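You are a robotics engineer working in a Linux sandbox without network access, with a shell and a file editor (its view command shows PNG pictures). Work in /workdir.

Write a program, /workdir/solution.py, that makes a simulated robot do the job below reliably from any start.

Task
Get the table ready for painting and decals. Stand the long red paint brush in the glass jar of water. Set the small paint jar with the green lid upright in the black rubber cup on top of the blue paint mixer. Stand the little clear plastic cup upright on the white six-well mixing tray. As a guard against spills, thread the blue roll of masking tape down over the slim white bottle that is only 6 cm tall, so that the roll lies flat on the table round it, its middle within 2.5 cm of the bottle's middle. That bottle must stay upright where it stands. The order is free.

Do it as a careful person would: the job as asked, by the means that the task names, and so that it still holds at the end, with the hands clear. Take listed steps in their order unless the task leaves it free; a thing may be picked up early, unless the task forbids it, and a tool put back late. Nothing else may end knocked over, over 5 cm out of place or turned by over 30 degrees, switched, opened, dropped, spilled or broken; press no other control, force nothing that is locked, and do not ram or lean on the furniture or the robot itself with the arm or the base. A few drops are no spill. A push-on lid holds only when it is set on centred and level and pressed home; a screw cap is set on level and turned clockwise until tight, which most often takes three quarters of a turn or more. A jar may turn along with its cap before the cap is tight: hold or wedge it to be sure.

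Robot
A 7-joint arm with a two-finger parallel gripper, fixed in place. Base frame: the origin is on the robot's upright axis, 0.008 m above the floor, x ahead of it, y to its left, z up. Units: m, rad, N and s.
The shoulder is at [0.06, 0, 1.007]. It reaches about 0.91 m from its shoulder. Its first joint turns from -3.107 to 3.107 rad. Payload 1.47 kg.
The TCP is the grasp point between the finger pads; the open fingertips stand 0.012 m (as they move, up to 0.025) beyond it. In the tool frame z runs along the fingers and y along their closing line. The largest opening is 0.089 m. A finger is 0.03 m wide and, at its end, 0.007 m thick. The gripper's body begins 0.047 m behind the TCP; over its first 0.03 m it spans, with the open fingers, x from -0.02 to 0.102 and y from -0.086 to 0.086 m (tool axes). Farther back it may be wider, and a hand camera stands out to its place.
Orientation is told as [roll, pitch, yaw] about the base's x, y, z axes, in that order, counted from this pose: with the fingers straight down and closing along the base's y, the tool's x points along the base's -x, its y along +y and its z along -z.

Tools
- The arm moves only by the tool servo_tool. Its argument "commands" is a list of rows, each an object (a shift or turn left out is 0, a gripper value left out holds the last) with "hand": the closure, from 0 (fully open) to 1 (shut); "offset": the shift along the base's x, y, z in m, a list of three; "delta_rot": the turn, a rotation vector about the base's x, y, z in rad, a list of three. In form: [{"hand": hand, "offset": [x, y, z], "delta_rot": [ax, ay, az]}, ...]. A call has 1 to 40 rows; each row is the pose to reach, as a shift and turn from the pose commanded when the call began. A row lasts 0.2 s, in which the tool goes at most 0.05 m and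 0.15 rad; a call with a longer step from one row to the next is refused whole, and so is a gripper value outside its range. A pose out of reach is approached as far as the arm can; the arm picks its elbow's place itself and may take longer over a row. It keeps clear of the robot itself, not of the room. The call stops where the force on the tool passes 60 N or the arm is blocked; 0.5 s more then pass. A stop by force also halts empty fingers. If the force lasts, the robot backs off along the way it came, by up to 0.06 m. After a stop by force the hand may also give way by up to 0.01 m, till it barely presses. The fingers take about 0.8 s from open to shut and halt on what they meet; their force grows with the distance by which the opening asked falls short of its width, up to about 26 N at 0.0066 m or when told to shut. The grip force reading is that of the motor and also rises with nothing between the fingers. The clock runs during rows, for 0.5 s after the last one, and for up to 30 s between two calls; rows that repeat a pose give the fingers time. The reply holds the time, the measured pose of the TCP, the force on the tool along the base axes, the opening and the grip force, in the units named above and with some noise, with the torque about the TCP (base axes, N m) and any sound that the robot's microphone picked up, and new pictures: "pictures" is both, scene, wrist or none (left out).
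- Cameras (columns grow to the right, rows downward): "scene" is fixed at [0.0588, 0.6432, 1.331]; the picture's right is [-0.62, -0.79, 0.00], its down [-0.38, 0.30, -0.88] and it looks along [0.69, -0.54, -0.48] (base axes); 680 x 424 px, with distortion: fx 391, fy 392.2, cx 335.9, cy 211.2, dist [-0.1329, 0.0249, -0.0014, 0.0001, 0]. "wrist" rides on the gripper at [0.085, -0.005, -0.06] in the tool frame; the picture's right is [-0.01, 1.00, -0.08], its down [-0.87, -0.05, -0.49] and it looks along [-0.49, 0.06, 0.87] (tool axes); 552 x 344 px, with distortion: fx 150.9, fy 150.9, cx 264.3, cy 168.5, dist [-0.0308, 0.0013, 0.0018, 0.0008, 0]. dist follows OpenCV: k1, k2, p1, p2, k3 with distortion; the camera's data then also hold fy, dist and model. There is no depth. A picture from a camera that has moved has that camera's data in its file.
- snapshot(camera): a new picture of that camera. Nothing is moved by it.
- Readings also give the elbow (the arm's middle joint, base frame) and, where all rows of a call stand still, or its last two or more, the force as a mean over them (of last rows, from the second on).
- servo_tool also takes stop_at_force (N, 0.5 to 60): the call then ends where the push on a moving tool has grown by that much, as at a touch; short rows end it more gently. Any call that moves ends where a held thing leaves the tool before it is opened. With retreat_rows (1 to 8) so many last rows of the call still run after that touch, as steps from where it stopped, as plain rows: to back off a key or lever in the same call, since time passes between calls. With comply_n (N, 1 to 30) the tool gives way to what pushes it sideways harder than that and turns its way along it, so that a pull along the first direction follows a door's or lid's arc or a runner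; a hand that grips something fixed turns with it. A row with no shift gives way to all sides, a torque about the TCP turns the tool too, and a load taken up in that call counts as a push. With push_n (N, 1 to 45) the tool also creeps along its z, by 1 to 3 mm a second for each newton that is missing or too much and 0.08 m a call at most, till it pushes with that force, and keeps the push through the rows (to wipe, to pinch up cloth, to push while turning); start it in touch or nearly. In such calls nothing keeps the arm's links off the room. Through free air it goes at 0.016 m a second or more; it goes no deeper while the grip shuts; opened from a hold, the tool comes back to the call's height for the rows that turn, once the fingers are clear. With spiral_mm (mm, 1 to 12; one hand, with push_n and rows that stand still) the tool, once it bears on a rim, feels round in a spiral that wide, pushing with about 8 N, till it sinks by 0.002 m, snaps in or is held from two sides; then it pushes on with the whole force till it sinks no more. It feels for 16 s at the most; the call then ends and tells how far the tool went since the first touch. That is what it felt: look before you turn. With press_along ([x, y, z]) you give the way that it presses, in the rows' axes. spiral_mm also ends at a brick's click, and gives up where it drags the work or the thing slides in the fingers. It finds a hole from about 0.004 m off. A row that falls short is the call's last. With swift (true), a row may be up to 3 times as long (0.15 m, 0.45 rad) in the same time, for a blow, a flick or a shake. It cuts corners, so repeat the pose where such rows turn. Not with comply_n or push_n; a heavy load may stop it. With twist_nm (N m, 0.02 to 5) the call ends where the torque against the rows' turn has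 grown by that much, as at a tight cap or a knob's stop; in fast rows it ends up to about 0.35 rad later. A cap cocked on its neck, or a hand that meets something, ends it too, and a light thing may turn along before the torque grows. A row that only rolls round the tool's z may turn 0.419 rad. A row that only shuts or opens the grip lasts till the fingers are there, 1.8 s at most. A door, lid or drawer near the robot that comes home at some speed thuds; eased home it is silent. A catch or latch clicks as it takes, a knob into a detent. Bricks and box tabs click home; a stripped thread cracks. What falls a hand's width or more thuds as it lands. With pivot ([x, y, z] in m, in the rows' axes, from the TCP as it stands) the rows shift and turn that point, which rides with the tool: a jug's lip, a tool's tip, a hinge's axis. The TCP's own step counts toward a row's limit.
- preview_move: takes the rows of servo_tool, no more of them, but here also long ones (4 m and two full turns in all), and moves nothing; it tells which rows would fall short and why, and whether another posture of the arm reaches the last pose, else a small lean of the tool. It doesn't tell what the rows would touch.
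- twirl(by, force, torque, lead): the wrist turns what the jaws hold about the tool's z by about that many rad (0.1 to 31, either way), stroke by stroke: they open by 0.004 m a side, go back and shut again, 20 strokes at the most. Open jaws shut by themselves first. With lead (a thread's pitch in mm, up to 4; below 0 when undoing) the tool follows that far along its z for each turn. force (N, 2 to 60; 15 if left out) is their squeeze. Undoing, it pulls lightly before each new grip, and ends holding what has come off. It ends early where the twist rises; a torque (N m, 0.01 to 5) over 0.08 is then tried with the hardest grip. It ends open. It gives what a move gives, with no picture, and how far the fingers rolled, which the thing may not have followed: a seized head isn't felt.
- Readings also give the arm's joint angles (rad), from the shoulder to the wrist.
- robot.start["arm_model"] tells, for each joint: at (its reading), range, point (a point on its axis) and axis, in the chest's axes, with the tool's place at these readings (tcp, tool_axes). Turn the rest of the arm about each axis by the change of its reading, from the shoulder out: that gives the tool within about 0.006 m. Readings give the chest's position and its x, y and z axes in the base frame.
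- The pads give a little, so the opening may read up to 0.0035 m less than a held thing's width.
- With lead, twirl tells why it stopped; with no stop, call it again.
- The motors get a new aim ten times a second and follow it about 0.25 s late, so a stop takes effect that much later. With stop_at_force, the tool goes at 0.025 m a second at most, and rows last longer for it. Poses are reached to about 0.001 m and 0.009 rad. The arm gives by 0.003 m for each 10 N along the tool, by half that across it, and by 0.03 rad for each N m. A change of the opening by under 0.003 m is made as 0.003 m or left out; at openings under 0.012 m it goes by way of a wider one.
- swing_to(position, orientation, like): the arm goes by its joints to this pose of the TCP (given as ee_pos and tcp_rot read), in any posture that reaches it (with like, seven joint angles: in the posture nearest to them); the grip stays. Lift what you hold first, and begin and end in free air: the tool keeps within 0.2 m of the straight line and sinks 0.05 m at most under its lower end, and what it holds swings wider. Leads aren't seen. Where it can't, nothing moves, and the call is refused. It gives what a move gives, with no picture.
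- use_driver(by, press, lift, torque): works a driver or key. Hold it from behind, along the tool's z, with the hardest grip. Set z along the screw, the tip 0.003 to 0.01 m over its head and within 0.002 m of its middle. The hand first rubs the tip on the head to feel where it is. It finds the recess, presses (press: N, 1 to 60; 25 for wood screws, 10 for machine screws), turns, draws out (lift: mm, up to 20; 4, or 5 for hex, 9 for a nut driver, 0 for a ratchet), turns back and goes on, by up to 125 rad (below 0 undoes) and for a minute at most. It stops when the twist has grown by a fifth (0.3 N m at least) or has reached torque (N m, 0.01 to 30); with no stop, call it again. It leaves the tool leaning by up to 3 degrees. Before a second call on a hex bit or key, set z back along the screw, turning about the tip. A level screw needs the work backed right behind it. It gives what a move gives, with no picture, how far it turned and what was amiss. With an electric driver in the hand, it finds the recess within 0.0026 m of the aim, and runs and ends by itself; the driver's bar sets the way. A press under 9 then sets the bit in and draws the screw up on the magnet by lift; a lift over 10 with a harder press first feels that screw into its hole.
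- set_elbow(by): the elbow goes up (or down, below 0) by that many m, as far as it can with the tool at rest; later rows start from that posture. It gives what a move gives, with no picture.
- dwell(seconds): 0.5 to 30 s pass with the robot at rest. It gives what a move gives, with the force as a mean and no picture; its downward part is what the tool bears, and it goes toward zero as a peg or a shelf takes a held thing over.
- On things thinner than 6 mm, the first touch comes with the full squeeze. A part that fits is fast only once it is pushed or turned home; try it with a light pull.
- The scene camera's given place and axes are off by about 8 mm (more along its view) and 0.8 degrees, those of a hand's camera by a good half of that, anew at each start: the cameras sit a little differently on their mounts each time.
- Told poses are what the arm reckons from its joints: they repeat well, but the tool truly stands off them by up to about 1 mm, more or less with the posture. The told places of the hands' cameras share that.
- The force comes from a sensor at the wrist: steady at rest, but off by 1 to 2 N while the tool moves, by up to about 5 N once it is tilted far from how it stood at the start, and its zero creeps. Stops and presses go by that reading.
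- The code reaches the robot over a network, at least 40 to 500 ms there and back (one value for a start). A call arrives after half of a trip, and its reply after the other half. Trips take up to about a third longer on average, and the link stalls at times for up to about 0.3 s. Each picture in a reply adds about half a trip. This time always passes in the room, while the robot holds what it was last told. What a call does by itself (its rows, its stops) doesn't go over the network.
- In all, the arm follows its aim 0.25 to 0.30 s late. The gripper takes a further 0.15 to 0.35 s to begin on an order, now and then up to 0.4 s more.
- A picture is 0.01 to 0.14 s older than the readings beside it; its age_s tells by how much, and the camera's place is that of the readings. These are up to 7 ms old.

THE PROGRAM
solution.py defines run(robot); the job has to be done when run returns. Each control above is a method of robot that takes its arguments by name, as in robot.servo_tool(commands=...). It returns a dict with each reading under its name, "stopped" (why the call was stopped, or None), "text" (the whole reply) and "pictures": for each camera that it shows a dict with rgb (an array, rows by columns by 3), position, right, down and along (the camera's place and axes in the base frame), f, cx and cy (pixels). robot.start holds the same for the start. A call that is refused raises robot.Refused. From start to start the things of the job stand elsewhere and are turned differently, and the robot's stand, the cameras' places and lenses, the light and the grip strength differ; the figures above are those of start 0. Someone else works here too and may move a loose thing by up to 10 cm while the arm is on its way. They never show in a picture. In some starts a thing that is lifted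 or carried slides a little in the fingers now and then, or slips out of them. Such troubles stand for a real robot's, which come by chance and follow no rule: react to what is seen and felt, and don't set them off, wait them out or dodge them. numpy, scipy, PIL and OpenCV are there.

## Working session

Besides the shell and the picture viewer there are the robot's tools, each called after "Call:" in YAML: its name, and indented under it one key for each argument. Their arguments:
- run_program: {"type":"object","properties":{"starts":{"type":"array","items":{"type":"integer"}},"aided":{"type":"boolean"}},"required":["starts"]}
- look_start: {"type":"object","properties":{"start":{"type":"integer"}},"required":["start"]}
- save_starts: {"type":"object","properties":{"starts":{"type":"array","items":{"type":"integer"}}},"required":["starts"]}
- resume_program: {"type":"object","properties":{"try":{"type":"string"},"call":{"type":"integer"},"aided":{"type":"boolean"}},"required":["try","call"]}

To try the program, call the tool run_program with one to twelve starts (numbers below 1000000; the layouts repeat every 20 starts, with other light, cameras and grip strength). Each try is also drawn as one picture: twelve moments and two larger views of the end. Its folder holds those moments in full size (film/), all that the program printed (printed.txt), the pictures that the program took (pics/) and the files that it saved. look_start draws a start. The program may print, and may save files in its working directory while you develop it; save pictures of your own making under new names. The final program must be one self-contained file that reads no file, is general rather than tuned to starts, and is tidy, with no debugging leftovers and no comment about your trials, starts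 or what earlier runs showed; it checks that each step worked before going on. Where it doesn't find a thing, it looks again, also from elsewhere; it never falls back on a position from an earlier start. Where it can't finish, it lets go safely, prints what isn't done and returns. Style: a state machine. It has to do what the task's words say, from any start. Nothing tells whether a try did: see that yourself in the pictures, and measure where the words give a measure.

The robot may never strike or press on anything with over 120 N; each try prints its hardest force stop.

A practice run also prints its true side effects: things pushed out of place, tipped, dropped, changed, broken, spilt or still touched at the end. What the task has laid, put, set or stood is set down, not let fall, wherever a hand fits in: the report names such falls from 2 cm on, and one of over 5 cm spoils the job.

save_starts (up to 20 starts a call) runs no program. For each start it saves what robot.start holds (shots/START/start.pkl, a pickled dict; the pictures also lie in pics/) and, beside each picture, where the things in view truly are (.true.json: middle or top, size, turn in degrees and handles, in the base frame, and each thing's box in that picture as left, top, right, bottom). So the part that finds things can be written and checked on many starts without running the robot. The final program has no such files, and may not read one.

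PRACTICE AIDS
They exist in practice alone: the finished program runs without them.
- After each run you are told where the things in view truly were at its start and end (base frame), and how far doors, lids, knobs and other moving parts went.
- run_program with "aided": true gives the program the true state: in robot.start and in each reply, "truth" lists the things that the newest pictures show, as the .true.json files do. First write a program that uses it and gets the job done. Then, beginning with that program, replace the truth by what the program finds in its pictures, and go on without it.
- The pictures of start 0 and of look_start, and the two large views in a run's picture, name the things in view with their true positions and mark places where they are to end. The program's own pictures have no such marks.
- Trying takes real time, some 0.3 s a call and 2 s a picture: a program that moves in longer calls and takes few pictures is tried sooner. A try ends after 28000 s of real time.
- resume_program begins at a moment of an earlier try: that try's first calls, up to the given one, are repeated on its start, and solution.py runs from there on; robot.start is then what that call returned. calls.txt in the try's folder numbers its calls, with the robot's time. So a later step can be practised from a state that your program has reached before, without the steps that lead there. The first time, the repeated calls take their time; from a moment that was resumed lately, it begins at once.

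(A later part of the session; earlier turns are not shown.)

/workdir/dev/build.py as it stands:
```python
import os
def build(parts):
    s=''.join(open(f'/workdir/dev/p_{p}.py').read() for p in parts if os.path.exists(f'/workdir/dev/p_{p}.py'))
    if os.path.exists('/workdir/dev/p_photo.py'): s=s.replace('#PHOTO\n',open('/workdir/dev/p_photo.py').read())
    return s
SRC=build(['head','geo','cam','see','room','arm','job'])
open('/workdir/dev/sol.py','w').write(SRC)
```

```bash
cd /workdir/dev; ls; cat mk.sh; cat p_job.py
```

```text
aided.py
build.py
cal.pkl
common.py
ed.py
harness.py
lamp0.py
mk.sh
motion.py
moved.py
moves.py
p_arm.py
p_cam.py
p_geo.py
p_head.py
p_job.py
p_photo.py
p_room.py
p_see.py
res.py
seg.py
slides.py
sol.py
t_b.py
t_c.py
t_cal.py
t_e.py
t_f.py
t_fing.py
t_fit.py
t_geo.py
t_h.py
t_k.py
t_l.py
t_m.py
t_ov.py
t_s.py
t_x.py
v012.py
cd /workdir/dev; python build.py; if [ "$1" = final ]; then cp sol.py ../solution.py; else cat sol.py harness.py > ../solution.py; fi; if [ "$1" = drop ]; then echo "_DROP=True" >> ../solution.py; fi; cd ..; python -c "import solution"; wc -l dev/sol.py

# ---------------------------------------------------------------- the four chores

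PINCH = 0.008  # how far beyond the TCP the pads take hold
HEADINGS = np.arange(30) * np.pi / 15


def pinching(point, axes):
    return Pose(point - PINCH * axes[:, 2], axes)


class Chore:
    """Take one thing to its goal and stand it there."""

    shape = goal = wording = None
    opening, squeeze, release = 0.06, 0.0, 0.058  # the jaws' opening to approach, to hold and to let go
    widths = (0.028, 0.042)                       # the opening that is read while the thing is held
    lean = 0.3                                    # the usual lean of the fingers
    pinch_height = 0.038                          # above the thing's foot
    entry = 0.022                                 # the thing comes straight down on its seat from this height
    standoffs = ((0.055, 0.0), (0.09, 0.0), (0.06, 0.5))  # how far the hand stands back and turns aside to see the goal
    seat_tolerance, overshoot = 0.0035, 0.007     # how far above and below its seat it may come to rest
    nudges = ((0.0, 0.0),)                        # places to try round the seat, ahead and aside

    def __init__(self, room):
        self.room, self.done, self.attempts = room, False, 0

    def grips(self, thing):
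        """Ways to take hold of the thing, each with a cost."""
        point = thing.foot + self.pinch_height * thing.axis
        if thing.tilt < 0.6:
            for heading, extra in product(HEADINGS, (0.0, 0.12, 0.3, 0.5)):
                yield pinching(point, turn(turn_onto(UP, thing.axis)) @ attitude(heading, self.lean + extra)), 0.03 * extra
        else:
            point = thing.middle + 0.008 * thing.axis + 0.004 * UP
            for flip, leans in ((0.0, (-0.4, -0.3, -0.15)), (np.pi, (1.05, 0.9, 0.75))):
                for lean in leans:
                    yield pinching(point, attitude(angle_of(thing.axis) + flip, lean)), 0.0

    def feet(self, held):
        """Places for the thing's foot, each with a cost."""
        raise NotImplementedError

    def seats(self, pose, held):
        """Poses that stand the thing, as it is held at this pose, upright on its goal; each with a cost."""
        upright = turn(turn_onto(held.axis, UP)) @ pose.axes
        for yaw in HEADINGS:
            turned = Pose(np.zeros(3), turn(UP * yaw) @ upright)
            standing = held.carried(pose, turned)
            for foot, cost in self.feet(standing):
                yield turned.shifted(foot - standing.foot), cost

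    def best_seat(self, pose, held):
        def total(seat, cost):
            return (cost + self.room.awkwardness(seat, self.release, [self.shape])
                    + 10 * strain(self.way_in(seat)[0]) + 0.002 * abs(chart(seat)[5]))

        return min(((total(seat, cost), seat) for seat, cost in self.seats(pose, held)), key=itemgetter(0))

    def best_grip(self, thing):
        """The grip that suits both where the thing is and where it has to go."""
        grips = sorted(((cost + self.room.awkwardness(grip, self.opening, [self.shape]) + 0.002 * abs(chart(grip)[5])
                         + 0.03 * self.room.clutter(grip, self.opening), grip) for grip, cost in self.grips(thing)),
                       key=itemgetter(0))
        seat_costs, best = {}, (np.inf, None)
        for cost, grip in grips:
            if cost < best[0]:
                kind = tuple(np.round(thing.axis @ grip.axes, 2))
                if kind not in seat_costs:
                    seat_costs[kind] = self.best_seat(grip, thing)[0]
                best = min(best, (cost + seat_costs[kind], grip), key=itemgetter(0))
        return best[1]

    def way_in(self, seat):
        return [seat.shifted(self.entry * UP), seat.shifted(0.012 * UP)]

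    def way_out(self, pose):
        return [pose.shifted(0.07 * UP)]

    def inspect(self, view, held):
        """The held thing as the picture shows it, in case it has slid in the fingers."""
        shifted = polish(self.shape, [view], held.pose[None], [0.002, 0.002, 0, 0, 0, 0, 0])
        if shifted.seen:
            return shifted
        turned = polish(self.shape, [view], held.pose[None], [0.003, 0.003, 0.003, 0, 0.1, 0, 0])
        return turned if turned.seen and turned.score > shifted.score + 0.15 else held

    def in_place(self, views):
        """The thing, if the pictures show it on its goal."""
        raise NotImplementedError


class JarChore(Chore):
    shape, goal, wording = JAR, MIXER, "the paint jar is not in the mixer's cup"
    nudges = ((0.0, 0.0), (0.003, 0.0), (-0.003, 0.0), (0.0, 0.003), (0.0, -0.003))

    def feet(self, held):
        yield self.room.things[MIXER].foot + MIXER_SEAT * UP, 0.0

    def in_place(self, views):
        seat = self.room.things[MIXER].foot + MIXER_SEAT * UP
        jar = search(JAR, views, seat, 0.02)
        return jar if jar.seen and apart(jar.foot, seat) < 0.0055 else None


class CupChore(Chore):
    shape, goal, wording = CUP, TRAY, "the plastic cup is not on the mixing tray"
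    squeeze, widths, lean, pinch_height, seat_tolerance = 0.034, (0.0352, 0.043), 0.36, 0.032, 0.01

    def feet(self, held):
        """The two crossings of the ribs between the wells."""
        tray = self.room.things[TRAY]
        for side in (-1, 1):
            yield tray.top + side * 0.018 * tray.axes[:, 0], 0.0

    def in_place(self, views):
        cup = max((search(CUP, views, foot, 0.008) for foot, _ in self.feet(None)), key=attrgetter("score"))
        return cup if cup.score > 0.35 else None


class TapeChore(Chore):
    shape, goal, wording = TAPE, BOTTLE, "the masking tape is not round the white bottle"
    opening, release, widths = 0.04, 0.028, (0.012, 0.026)
    lean, pinch_height, entry, seat_tolerance = 0.27, 0.025, 0.08, 0.012
    standoffs = ((0.085, 0.0), (0.12, 0.0), (0.06, 0.0))

    def grips(self, thing):
        """By the wall, with one finger in the hole."""
        for heading, side in product(HEADINGS, (-1, 1)):
            wall = thing.foot + 0.845 * thing.radius * level(heading + side * np.pi / 2)
            yield pinching(wall + self.pinch_height * UP, attitude(heading, self.lean)), 0.0

    def feet(self, held):
        """Off the bottle's middle, to leave room for the inner finger."""
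        yield self.room.things[BOTTLE].foot - (TAPE_HOLE * held.scale - BOTTLE.radius - 0.007) * level(angle_of(held.foot)), 0.0

    def way_out(self, pose):
        return [pose.shifted(0.09 * UP)]

    def inspect(self, view, held):
        found = polish(TAPE, [view], held.pose[None], [0.004, 0.004, 0.006, 0, 0.12, 0.12, 0])
        return found if found.seen else held

    def in_place(self, views):
        bottle = search(BOTTLE, views, self.room.things[BOTTLE].foot, 0.02)
        tape = search(TAPE, views, bottle.foot, 0.04)
        return tape if tape.seen and bottle.score > 0.15 and apart(tape.foot, bottle.foot) < 0.024 else None


class BrushChore(Chore):
    shape, goal, wording = BRUSH, GLASS, "the brush is not in the glass jar"
    opening, release, widths = 0.022, 0.016, (0.002, 0.009)
    standoffs, seat_tolerance, overshoot = ((0.19, 0.45), (0.24, 0.4), (0.22, -0.45)), 0.035, 0.003
    STEEP = 1.19

    def grips(self, thing):
        """Across the handle, with the camera over its end."""
        heading = angle_of(-thing.axis)
        for back in (0.04, 0.031, 0.022, 0.013, 0.004):
            point = thing.middle - back * thing.axis
            outward = azimuth(point)
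            axes = attitude(outward + np.clip(wrap(heading - outward), -2.9, 2.9))
            yield Pose(point + (tip_length(self.opening) - thing.radius) * UP, axes), 0.4 * abs(back - 0.031)

    def seats(self, pose, held):
        """Bristles on the bottom at the near side, the handle leaning toward the far rim."""
        glass, self.bristles = self.room.things[GLASS], (held.top - pose.tcp) @ pose.axes
        for aside, rise in product(np.linspace(-0.5, 0.5, 11), (0.008, 0.013, 0.018)):
            heading = azimuth(glass.foot) + aside
            axes = attitude(heading, self.STEEP)
            yield Pose(glass.foot + rise * UP - 0.015 * level(heading) - axes @ self.bristles, axes), 1.2 * rise

    def way_in(self, seat):
        ahead = level(seat.heading)
        return [seat.shifted(forward * ahead + up * UP) for forward, up in ((0.015, 0.107), (0.022, 0.077), (0.002, 0.006))]

    def way_out(self, pose):
        clear = pose.shifted(0.02 * UP - 0.06 * pose.axes[:, 2])
        back = at_height(self.room.things[GLASS].foot - 0.14 * level(pose.heading), self.room.table + 0.17)
        return [clear, Pose(back, attitude(pose.heading, 1.0))]

    def inspect(self, view, held):
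        return held

    def in_place(self, views):
        glass, poses = self.room.things[GLASS], []
        for yaw, tilt in product(np.arange(0, 2 * np.pi, 0.05), np.arange(0.2, 0.75, 0.025)):
            rising = np.cos(tilt) * UP + np.sin(tilt) * level(yaw)
            poses.append(pose_along(glass.middle + 0.04 * rising, -rising))
        poses = best_of(20, match, BRUSH, views, np.array(poses), 0)
        brush = polish(BRUSH, views, poses, [0.004, 0.004, 0.002, 0, 0.04, 0.04, 0])
        return brush if brush.score > 0.25 and glass.gap_to(brush.top[None]) < 0.008 else None


# ---------------------------------------------------------------- the state machine

class Job:
    """Each state is a method that does one step, checks it and returns the next state."""

    MOST_ATTEMPTS = 6

    def __init__(self, robot):
        self.robot, self.arm, self.room = robot, Arm(robot), Room()
        self.chores = [kind(self.room) for kind in (BrushChore, JarChore, CupChore, TapeChore)]
        self.middle = azimuth(self.arm.pose.tcp)
        self.chore = self.grip = self.seat = self.hold = None
        self.realignments = 0

    def run(self):
        state = self.survey
        while state:
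            try:
                state = state()
            except (Trouble, self.robot.Refused) as trouble:
                print(f"{state.__name__}: {trouble}")
                state = self.recover if self.chore and state != self.recover else self.finish

    # ---- helpers

    def held(self, pose):
        """The thing in the fingers as it would be with the tool at this pose."""
        thing, noted_at = self.hold
        return thing.carried(noted_at, pose)

    def bulk(self, pose):
        points = pose.hand(self.arm.opening)
        return np.vstack([points, self.held(pose).hull()]) if self.hold else points

    def travel(self, goal, opening=None):
        """Go to a pose. Where the wrist has to bend the other way, it first swings over above the table."""
        bend = wrist_bend(goal)
        if abs(bend) > 0.15 and bend * self.arm.joints[5] < 0:
            down, up = outward_pose(self.middle, 0.43, self.room.table + 0.14, 0.15), self.far_sight(0.0)
            self.cross(down if wrist_bend(self.arm.pose) > 0 else up)
            self.arm.swing(down if bend > 0 else up)
        self.cross(goal, opening)

    def cross(self, goal, opening=None):
        """Rise, cross over and come down on the goal, by the lowest way that clears everything known."""
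        start, routes = self.arm.pose, []
        carried = [self.chore.shape] if self.hold else []
        tops = np.array([start.tcp[2], goal.tcp[2]])
        lows = np.array([self.bulk(pose)[:, 2].min() for pose in (start, goal)]) - self.room.table
        wanted = min(0.022, *(self.room.gap(self.bulk(pose), carried) for pose in (start, goal))) - 0.002
        heights = (0.065, 0.085, 0.115, 0.15) if apart(start.tcp, goal.tcp) > 0.03 else (0.0, 0.085, 0.15)
        for draw_in, flat, height in product((1.0, 0.5, 0.4), (False, True), heights):
            levels = tops + np.maximum(height - lows, 0)
            ends = [Pose(at_height(pose.tcp, levels.max() if flat else z), pose.axes) for pose, z in zip((start, goal), levels)]
            inner = [pose.shifted(min(draw_in - apart(pose.tcp, SHOULDER), 0) * level(azimuth(pose.tcp))) for pose in ends]
            route = [ends[0], *inner, ends[1], goal]
            gap = min(self.room.gap(self.bulk(pose), carried) for pose in path_through([start, *route], 0.02, 0.15))
            routes.append((gap, route))
            if gap >= wanted:
                break
        self.arm.move(*max(routes, key=itemgetter(0))[1], opening=opening)

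    def far_sight(self, aside):
        """A pose from which the camera sees the far part of the table."""
        return outward_pose(self.middle + aside, 0.455, self.room.table + 0.17, 0.8)

    def look(self):
        self.room.views.append(View(self.arm.picture(), self.room.mount))
        return self.room.views[-1]

    def look_from(self, pose):
        if self.room.table is None:
            self.arm.move(pose)
        else:
            self.travel(pose, FULL_OPENING)
        return self.look()

    def sweep(self, shift=0.0):
        """Pictures of the near and the far part of the work place."""
        poses = [rest_pose(self.middle + shift + aside) for aside in (-0.3, 0.3)]
        poses += [self.far_sight(shift + aside) for aside in (0.55, -0.35, 0.1)]
        return [self.look_from(pose) for pose in poses]

    def lookout(self, spot, aside):
        """A pose from which the empty hand's camera sees a spot well."""
        def cost(pose):
            sight = (spot - pose.tcp) @ pose.axes - (0.085, 0.0, -0.06)
            return (self.room.awkwardness(pose, FULL_OPENING) + 0.05 * length(sight)
                    + 0.03 * abs(np.arctan2(-sight[0], sight[2]) - 0.4))

        angle = azimuth(spot) + aside / apart(spot, SHOULDER)
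        return min((outward_pose(angle, radius, self.room.table + 0.16, lean)
                    for radius, lean in product(np.arange(0.3, 0.75, 0.03), (0.0, 0.2, 0.45, 0.7, 0.9))), key=cost)

    def look_at(self, spot):
        turned = 0.015 * (self.chore.attempts % 3)
        return [self.look_from(self.lookout(spot, aside + turned)) for aside in (-0.06, 0.03)]

    def find(self, shape):
        """Look for a thing where it was last seen, then all over the table from changing places."""
        known = self.room.things.get(shape)
        for shift in (None, 0.15, -0.45, 0.6):
            if shift is not None:
                known = self.room.spot(shape, self.sweep(shift), SHOULDER + 0.4 * level(self.middle + shift), 0.7)
            if known and (thing := self.room.spot(shape, self.look_at(known.middle), known.middle, 0.18)):
                return thing
        self.chore.attempts += 2
        raise Trouble(f"the {shape.name} is not to be seen")

    def check_hold(self):
        low, high = self.chore.widths
        if not low < self.arm.opening < high:
            raise Trouble(f"the {self.chore.shape.name} is not in the fingers")

    def inspect(self):
        view = self.look()
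        self.check_hold()
        self.hold = self.chore.inspect(view, self.held(self.arm.pose)), self.arm.pose
        return view

    # ---- states

    def survey(self):
        self.arm.swing(rest_pose(self.middle))
        views = []
        for asides in ((0.0, -0.4, 0.4), (0.85, 0.2, -0.2, -0.85), (-1.3, -0.6, 0.6, 1.2)):
            views += [self.look_from(rest_pose(self.middle + aside)) for aside in asides]
            if found := calibrate(views):
                self.room.mount, self.room.table = found
                anchors = [thing for shape in (TAPE, MIXER) if (thing := self.room.spot(shape, views, SHOULDER, 0.8))]
                if anchors:
                    break
        else:
            raise Trouble("the work place is not to be seen")
        self.middle = np.mean([azimuth(thing.middle) for thing in anchors])
        views = sorted(views, key=lambda view: abs(azimuth(view.tcp) - self.middle))[:2] + self.sweep()
        self.room.mount, self.room.table = calibrate(views) or found
        for shape in (LAMP, MIXER, GLASS, TRAY, BOTTLE, TAPE, JAR, CUP, BRUSH):
            self.room.spot(shape, views, SHOULDER + 0.4 * level(self.middle), 0.7)
        for shift in (0.2, -0.2):
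            if LAMP not in self.room.things:
                self.room.spot(LAMP, self.sweep(shift), SHOULDER, 1.1)
        return self.choose

    def choose(self):
        waiting = [chore for chore in self.chores if not chore.done and chore.attempts < self.MOST_ATTEMPTS]
        if not waiting:
            return self.withdraw
        self.chore = min(waiting, key=lambda chore: chore.attempts // 3)
        self.chore.attempts += 1
        if abs(self.arm.joints[2]) > 0.3 or abs(self.arm.joints[4]) > 1.0:
            self.travel(rest_pose(self.middle))
            self.arm.swing(rest_pose(self.middle))
        return self.locate

    def locate(self):
        chore, room = self.chore, self.room
        if chore.goal not in room.things or chore.shape in room.handled:
            self.find(chore.goal)
        if chore.shape in room.handled and (thing := chore.in_place(list(room.views)[-2:])):
            room.things[chore.shape], chore.done = thing, True
            return self.choose
        self.find(chore.shape)
        return self.approach

    def approach(self):
        """Hover over the thing and correct until it is seen where the grip expects it."""
        chore, thing = self.chore, self.room.things[self.chore.shape]
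        for _ in range(6):
            grip = chore.best_grip(thing)
            rise = thing.hull()[:, 2].max() + 0.025 - grip.hand(chore.opening)[:, 2].min()
            self.travel(grip.shifted(rise * UP), chore.opening)
            before, thing = thing, self.room.spot(chore.shape, [self.look()], thing.middle, 0.13)
            shift = max(apart(thing.foot, before.foot), apart(thing.top, before.top)) if thing else np.inf
            if shift > 0.015:
                thing = self.find(chore.shape)
            elif shift < 0.006:
                self.grip = grip.shifted(thing.middle - before.middle)
                self.arm.move(self.grip.shifted((rise - 0.012) * UP), speed=0.08)
                return self.grasp
        raise Trouble(f"the {chore.shape.name} does not stay where it is seen")

    def grasp(self):
        arm, chore = self.arm, self.chore
        if chore.shape is BRUSH:
            blocked = arm.feel(self.grip.shifted(0.008 * UP), force=5, speed=0.025)
            if not blocked and arm.feel(self.grip.shifted(-0.01 * UP), force=4, speed=0.008):
                self.room.set_table(arm.pose.tcp[2] - tip_length(arm.opening))
                arm.move(arm.pose.shifted(-0.0005 * UP))
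        else:
            blocked = arm.feel(self.grip, force=5, speed=0.025)
        if blocked:
            raise Trouble("the fingers met something on the way down")
        arm.grip(chore.squeeze)
        self.room.handled.add(chore.shape)
        thing, closing = self.room.things[chore.shape], arm.pose.axes[:, 1]
        if chore.shape is not TAPE:
            thing = thing.carried(arm.pose, arm.pose.shifted(closing * (closing @ (arm.pose.tcp - thing.middle))))
        self.hold, self.grip, self.realignments = (thing, arm.pose), arm.pose, 0
        self.check_hold()
        return self.lift

    def lift(self):
        self.arm.move(self.grip.shifted(0.03 * UP), speed=0.08)
        self.inspect()
        return self.align

    def align(self):
        """Carry the thing near its goal, and measure both afresh."""
        chore = self.chore
        for back, aside in chore.standoffs:
            over = chore.way_in(chore.best_seat(self.arm.pose, self.held(self.arm.pose))[1])[0]
            self.travel(Pose(over.tcp - back * level(over.heading), turn(-aside * UP) @ over.axes))
            if self.room.spot(chore.goal, [self.inspect()], self.room.things[chore.goal].middle, 0.13):
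                self.seat = chore.best_seat(self.arm.pose, self.held(self.arm.pose))[1]
                return self.set_down
        raise Trouble(f"the {chore.goal.name} is not where it was")

    def set_down(self):
        arm, chore = self.arm, self.chore
        over, *way = chore.way_in(self.seat)
        arm.move(over, speed=0.12)
        for nudge in chore.nudges:
            shift = turn(UP * over.heading) @ (*nudge, 0)
            touched = (arm.feel(*(pose.shifted(shift) for pose in way), force=3.5, speed=0.025)
                       or arm.feel(self.seat.shifted(shift - chore.overshoot * UP), force=2, speed=0.008))
            self.check_hold()
            early = arm.pose.tcp[2] - self.seat.tcp[2]
            if early < chore.seat_tolerance and (touched or chore.shape is BRUSH):
                return self.release
            arm.move(arm.pose.shifted(0.006 * UP), speed=0.06)
        arm.move(Pose(at_height(arm.pose.tcp, over.tcp[2]), over.axes), speed=0.06)
        self.realignments += 1
        if self.realignments > 2:
            raise Trouble(f"the {chore.shape.name} does not come to rest on its place")
        return self.align

    def release(self):
        self.room.things[self.chore.shape], self.hold = self.held(self.arm.pose), None
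        self.arm.grip(self.chore.release)
        self.arm.move(*self.chore.way_out(self.arm.pose), speed=0.08)
        return self.verify

    def verify(self):
        chore = self.chore
        self.arm.grip(FULL_OPENING)
        thing = chore.in_place([self.look()]) or chore.in_place(self.look_at(self.room.things[chore.goal].top))
        if not thing:
            raise Trouble(chore.wording)
        self.room.things[chore.shape], chore.done = thing, True
        return self.choose

    def recover(self):
        """Put back what is still held, let go and rise."""
        arm, (low, high) = self.arm, self.chore.widths
        if self.hold and low < arm.opening < high:
            self.travel(self.grip.shifted(0.025 * UP))
            arm.feel(self.grip.shifted(-0.003 * UP), force=3, speed=0.01)
        if self.hold:
            self.room.things[self.chore.shape], self.hold = self.held(arm.pose), None
        arm.grip(min(max(self.chore.release, arm.opening + 0.008), FULL_OPENING))
        arm.move(arm.pose.shifted(max(self.room.table + 0.12 - arm.pose.tcp[2], 0.02) * UP), speed=0.08)
        return self.choose

    def withdraw(self):
        self.chore = None
        self.travel(rest_pose(self.middle))
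        return self.finish

    def finish(self):
        for chore in self.chores:
            if not chore.done:
                print(f"Not done: {chore.wording}.")


def run(robot):
    Job(robot).run()
```

```bash
cd /workdir/dev; cat p_head.py p_geo.py p_arm.py p_room.py
```

```text
from collections import deque
from functools import cached_property, lru_cache
from itertools import combinations, pairwise, product
from operator import attrgetter, itemgetter
from typing import NamedTuple

import cv2
import numpy as np
from scipy import ndimage, optimize
from scipy.spatial import cKDTree
from scipy.spatial.transform import Rotation

# ---------------------------------------------------------------- geometry

UP = np.array([0.0, 0.0, 1.0])
SHOULDER = np.array([0.06, 0.0, 1.007])
TOOL_AT_ZERO = np.diag([-1.0, 1.0, -1.0])
CAMERA_AHEAD = np.diag([1.0, -1.0, -1.0])
FULL_OPENING = 0.089
NEAREST, FARTHEST = 0.18, 0.86  # how far from the shoulder things are looked for


def turn(vector):
    return Rotation.from_rotvec(vector).as_matrix()


def turn_between(old, new):
    return Rotation.from_matrix(new @ old.T).as_rotvec()


def length(vector):
    return np.linalg.norm(vector, axis=-1)


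def unit(vector):
    return vector / np.maximum(length(vector), 1e-9)[..., None]


def turn_onto(old, new):
    """The least turn that takes one unit vector onto another."""
    axis = np.cross(old, new)
    return unit(axis) * np.arctan2(length(axis), old @ new)


def level(angle):
    """The horizontal unit vector(s) at this angle from the base's x."""
    return np.stack([np.cos(angle), np.sin(angle), np.zeros_like(angle)], axis=-1)


def angle_of(vector):
    return np.arctan2(vector[1], vector[0])


def wrap(angle):
    return (angle + np.pi) % (2 * np.pi) - np.pi


def apart(a, b):
    """Horizontal distance."""
    return length((np.asarray(a) - b)[..., :2])


def azimuth(point):
    return angle_of(point - SHOULDER)


def at_height(point, z):
    return np.array([point[0], point[1], z])


def attitude(heading, lean=0.0):
    """Tool axes with the camera's side toward heading and the fingers tipped that way by lean."""
    return turn(UP * heading) @ turn([0, -lean, 0]) @ CAMERA_AHEAD


def tip_length(opening):
    """How far the fingertips stand beyond the TCP; the fingers swing on 55 mm links."""
    return np.sqrt(0.055 ** 2 - (0.0355 - (FULL_OPENING - opening) / 2) ** 2) - 0.030



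# ---------------------------------------------------------------- the arm

ROW_TIME = 0.2


class Trouble(Exception):
    """A step did not work."""


def chart(pose):
    """Six numbers for a pose: its place, and its lean and spin against the arm's plane.

    Going straight in these numbers never winds the wrist past its stop.
    """
    local = turn(-UP * azimuth(pose.tcp)) @ pose.axes @ CAMERA_AHEAD
    lean = turn_onto(UP, local[:, 2])
    return np.r_[pose.tcp, lean[:2], angle_of(turn(-lean) @ local[:, 0])]


def unchart(numbers):
    lean, spin = turn([*numbers[3:5], 0]), turn(UP * numbers[5])
    return Pose(numbers[:3], turn(UP * azimuth(numbers[:3])) @ lean @ spin @ CAMERA_AHEAD)


def path_through(poses, shift_step, turn_step):
    """Closely spaced poses from the first (left out) through the others."""
    path = []
    for start, end in pairwise(map(chart, poses)):
        probes = [unchart(numbers).axes for numbers in np.linspace(start, end, 9)]
        angle = 8 * max(length(turn_between(*pair)) for pair in pairwise(probes))
        count = int(max(length(end[:3] - start[:3]) / shift_step, angle / turn_step)) + 1
        path += map(unchart, np.linspace(start, end, count + 1)[1:])
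    return path


def wrist_point(pose):
    """Where the forearm ends, counted from the shoulder."""
    fingers, outward = pose.axes[:, 2], level(azimuth(pose.tcp))
    return pose.tcp - 0.247 * fingers - 0.076 * unit(outward - fingers * (outward @ fingers)) - SHOULDER


def strain(pose):
    """By how much a pose would stretch, fold or wind the arm too far; 0 where it is easy to reach."""
    extent = length(wrist_point(pose))
    return max(0.22 - extent, extent - 0.632, 0) + 0.02 * max(abs(chart(pose)[5]) - 2.6, 0)


def posture(pose):
    """About the joint angles for a pose, with the elbow straight above the arm's line."""
    upper, fore, wrist = 0.2977, 0.3512, wrist_point(pose)
    extent, rise = np.clip(length(wrist), 0.1, 0.645), np.arcsin(unit(wrist)[2])
    at_shoulder = np.arccos((upper ** 2 + extent ** 2 - fore ** 2) / (2 * upper * extent))
    at_wrist = np.arccos((fore ** 2 + extent ** 2 - upper ** 2) / (2 * fore * extent))
    *_, pitch, spin = chart(pose)
    return np.array([azimuth(pose.tcp), 1.394 - rise - at_shoulder, 0, 0.399 + at_shoulder + at_wrist,
                     0, 1.348 + pitch + rise - at_wrist, -spin])


def wrist_bend(pose):
    return posture(pose)[5]


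def outward_pose(angle, radius, z, lean):
    angle = np.clip(angle, -1.75, 1.75)
    return Pose(at_height(SHOULDER + radius * level(angle), z), attitude(angle, lean))


def rest_pose(angle):
    """Drawn in, high over the table and looking down."""
    return outward_pose(angle, 0.38, SHOULDER[2] - 0.01, 0.35)


class Arm:
    def __init__(self, robot):
        self.robot = robot
        self.read(robot.start)

    def read(self, reply):
        self.pose, self.opening, self.joints = tool_pose(reply), reply["width"], reply["joint angles"]
        return reply

    def servo(self, rows, opening=None, **options):
        if opening is not None:
            rows = [dict(row, hand=float(np.clip(1 - opening / FULL_OPENING, 0, 1))) for row in rows]
        return self.read(self.robot.servo_tool(commands=rows, **options))

    def follow(self, poses, speed, **options):
        """Go through the poses; returns why the robot stopped on the way, if it did."""
        path = path_through([self.pose, *poses], speed * ROW_TIME, 0.65 * ROW_TIME)
        for first in range(0, len(path), 20):
            part = path[first:first + 20]
            rows = [{"offset": (pose.tcp - self.pose.tcp).tolist(),
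                     "delta_rot": turn_between(self.pose.axes, pose.axes).tolist()} for pose in part]
            if stopped := self.servo(rows, **options)["stopped"]:
                return stopped
            if length(part[-1].tcp - self.pose.tcp) > 0.006 or length(turn_between(self.pose.axes, part[-1].axes)) > 0.06:
                return "the arm fell short"
        return None

    def move(self, *poses, speed=0.18, opening=None):
        if stopped := self.follow(poses, speed, opening=opening):
            raise Trouble(stopped)

    def feel(self, *poses, force, speed):
        """Go slowly through the poses until something is touched; tells whether it was."""
        stopped = self.follow(poses, speed, stop_at_force=force)
        if stopped and "force" not in stopped:
            raise Trouble(stopped)
        return bool(stopped)

    def grip(self, opening):
        self.servo([{}] * 5, opening)

    def picture(self):
        return self.servo([{"offset": [0.0, 0.0, 0.0]}], pictures="wrist")

    def swing(self, pose):
        """Go to a pose by the joints, ending with the elbow straight above the arm's line."""
        angles = Rotation.from_matrix(pose.axes @ TOOL_AT_ZERO).as_euler("xyz")
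        reply = self.read(self.robot.swing_to(position=pose.tcp.tolist(), orientation=angles.tolist(), like=posture(pose).tolist()))
        if reply["stopped"]:
            raise Trouble(reply["stopped"])


# ---------------------------------------------------------------- the room

def lamp_shade(lamp, views):
    """The shade hangs at a fixed place beside the lamp's base, whose turn is told by its dark switch."""
    yaws = np.arange(0, 2 * np.pi, 0.02)
    spots = lamp.foot + 0.02 * UP + level(yaws)[:, None] * np.linspace(0.047, 0.063, 5)[:, None]
    darkness = sum(sample(view.unhidden * cv2.morphologyEx(view.tones[..., 0], cv2.MORPH_BLACKHAT, np.ones((11, 11))),
                          view.project(spots)).mean(axis=1) for view in views)
    return Thing(SHADE, pose_along(lamp.foot + 0.21 * level(yaws[darkness.argmax()] - 1.07) + 0.385 * UP, UP))


def mixer_housing(mixer, views):
    poses = np.array([[*(mixer.foot + UP * HOUSING.height / 2), yaw, 0, 0, 1] for yaw in np.arange(0, np.pi, 0.04)])
    return Thing(HOUSING, poses[edge_match(HOUSING, views, poses, 0).argmax()])


def right_way_round(brush, views):
    """From afar, the handle's stout end by the bristles shows more red than its thin end."""
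    ends, redness = np.array([along_axis(0.005, 0.045, 12), along_axis(0.087, 0.127, 12)]), np.zeros(2)
    for view in views:
        pixels = view.project(brush.foot + ends @ brush.axes.T)
        seen, red = sample(view.unhidden, pixels), sample(blur(view.tones @ np.float32([0, -0.5, -1]), 1.5), pixels)
        redness += (seen * red).sum(axis=1) / np.maximum(seen.sum(axis=1), 1) * seen.mean(axis=1).min()
    if redness[0] < 1.3 * redness[1] + 0.03:
        return brush
    turned = brush.pose + [*(-0.036 * brush.axis), np.pi, 0, 0, 0]
    return polish(BRUSH, views, turned[None], [0.003, 0.003, 0, 0.03, 0, 0, 0])


class Room:
    """What is known of the table: its height, the things on it and the newest pictures of it."""

    def __init__(self):
        self.mount, self.table, self.things, self.views = np.zeros(6), None, {}, deque(maxlen=4)
        self.handled = set()

    def set_table(self, height):
        for shape, thing in self.things.items():
            self.things[shape] = Thing(shape, thing.pose + np.eye(7)[2] * (height - self.table), thing.score)
        self.table = height

    def perches(self, shape):
        """Places off the table where a dropped thing may have come to rest: (spot, reach)."""
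        if shape is CUP and TRAY in self.things:
            yield self.things[TRAY].top, 0.06
            yield self.things[TRAY].middle, 0.06
        if shape is JAR and MIXER in self.things:
            yield self.things[MIXER].foot + (MIXER_SEAT + 0.002) * UP, 0.015

    def spot(self, shape, views, near, reach):
        """Look for a thing in these pictures, first where it was last, and note it if it is there."""
        known = self.things.get(shape)
        thing = settle(shape, views, known.pose[None]) if known and known.seen else None
        if not (thing and thing.seen and thing.score > 0.85 * known.score):
            areas = [(at_height(near, self.table), reach)]
            areas += [(spot, span) for spot, span in self.perches(shape) if shape in self.handled and apart(spot, near) < reach]
            thing = max((search(shape, views, *area, pitch) for area, pitch in product(areas, shape.rests)),
                        key=lambda found: found.score * (1 - 0.1 * found.tilt * (shape not in self.handled)))
        if shape is BRUSH:
            thing = right_way_round(thing, views)
        if not thing.seen:
            return None
        self.things[shape] = thing
        if shape is LAMP:
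            self.things[SHADE] = lamp_shade(thing, views)
        if shape is MIXER:
            self.things[HOUSING] = mixer_housing(thing, views)
        return thing

    def gap(self, points, apart_from=()):
        return min((thing.gap_to(points) for shape, thing in self.things.items() if shape not in apart_from), default=1.0)

    def clutter(self, pose, opening):
        """The share of the fingers' room that no recent picture shows to be free."""
        points = np.vstack([pose.hand(opening), pose.hand(min(opening + 0.016, FULL_OPENING))])
        points = points[points[:, 2] < points[:, 2].min() + 0.02]
        return 1 - np.max([sample(view.colour("bare"), view.project(points)) for view in self.views], axis=0).mean()

    def awkwardness(self, pose, opening, apart_from=()):
        """A cost, roughly in metres, for a pose that is crowded, in the table or hard to reach."""
        points = pose.hand(opening)
        gap = self.gap(points, apart_from)
        blocked = max(0.002 - gap, self.table - 0.002 - points[:, 2].min(), 0) + strain(pose)
        return max(0.02 - gap, 0) + 10 * blocked + 0.02 * np.clip(0.2 - wrist_bend(pose), 0, 0.3)
```

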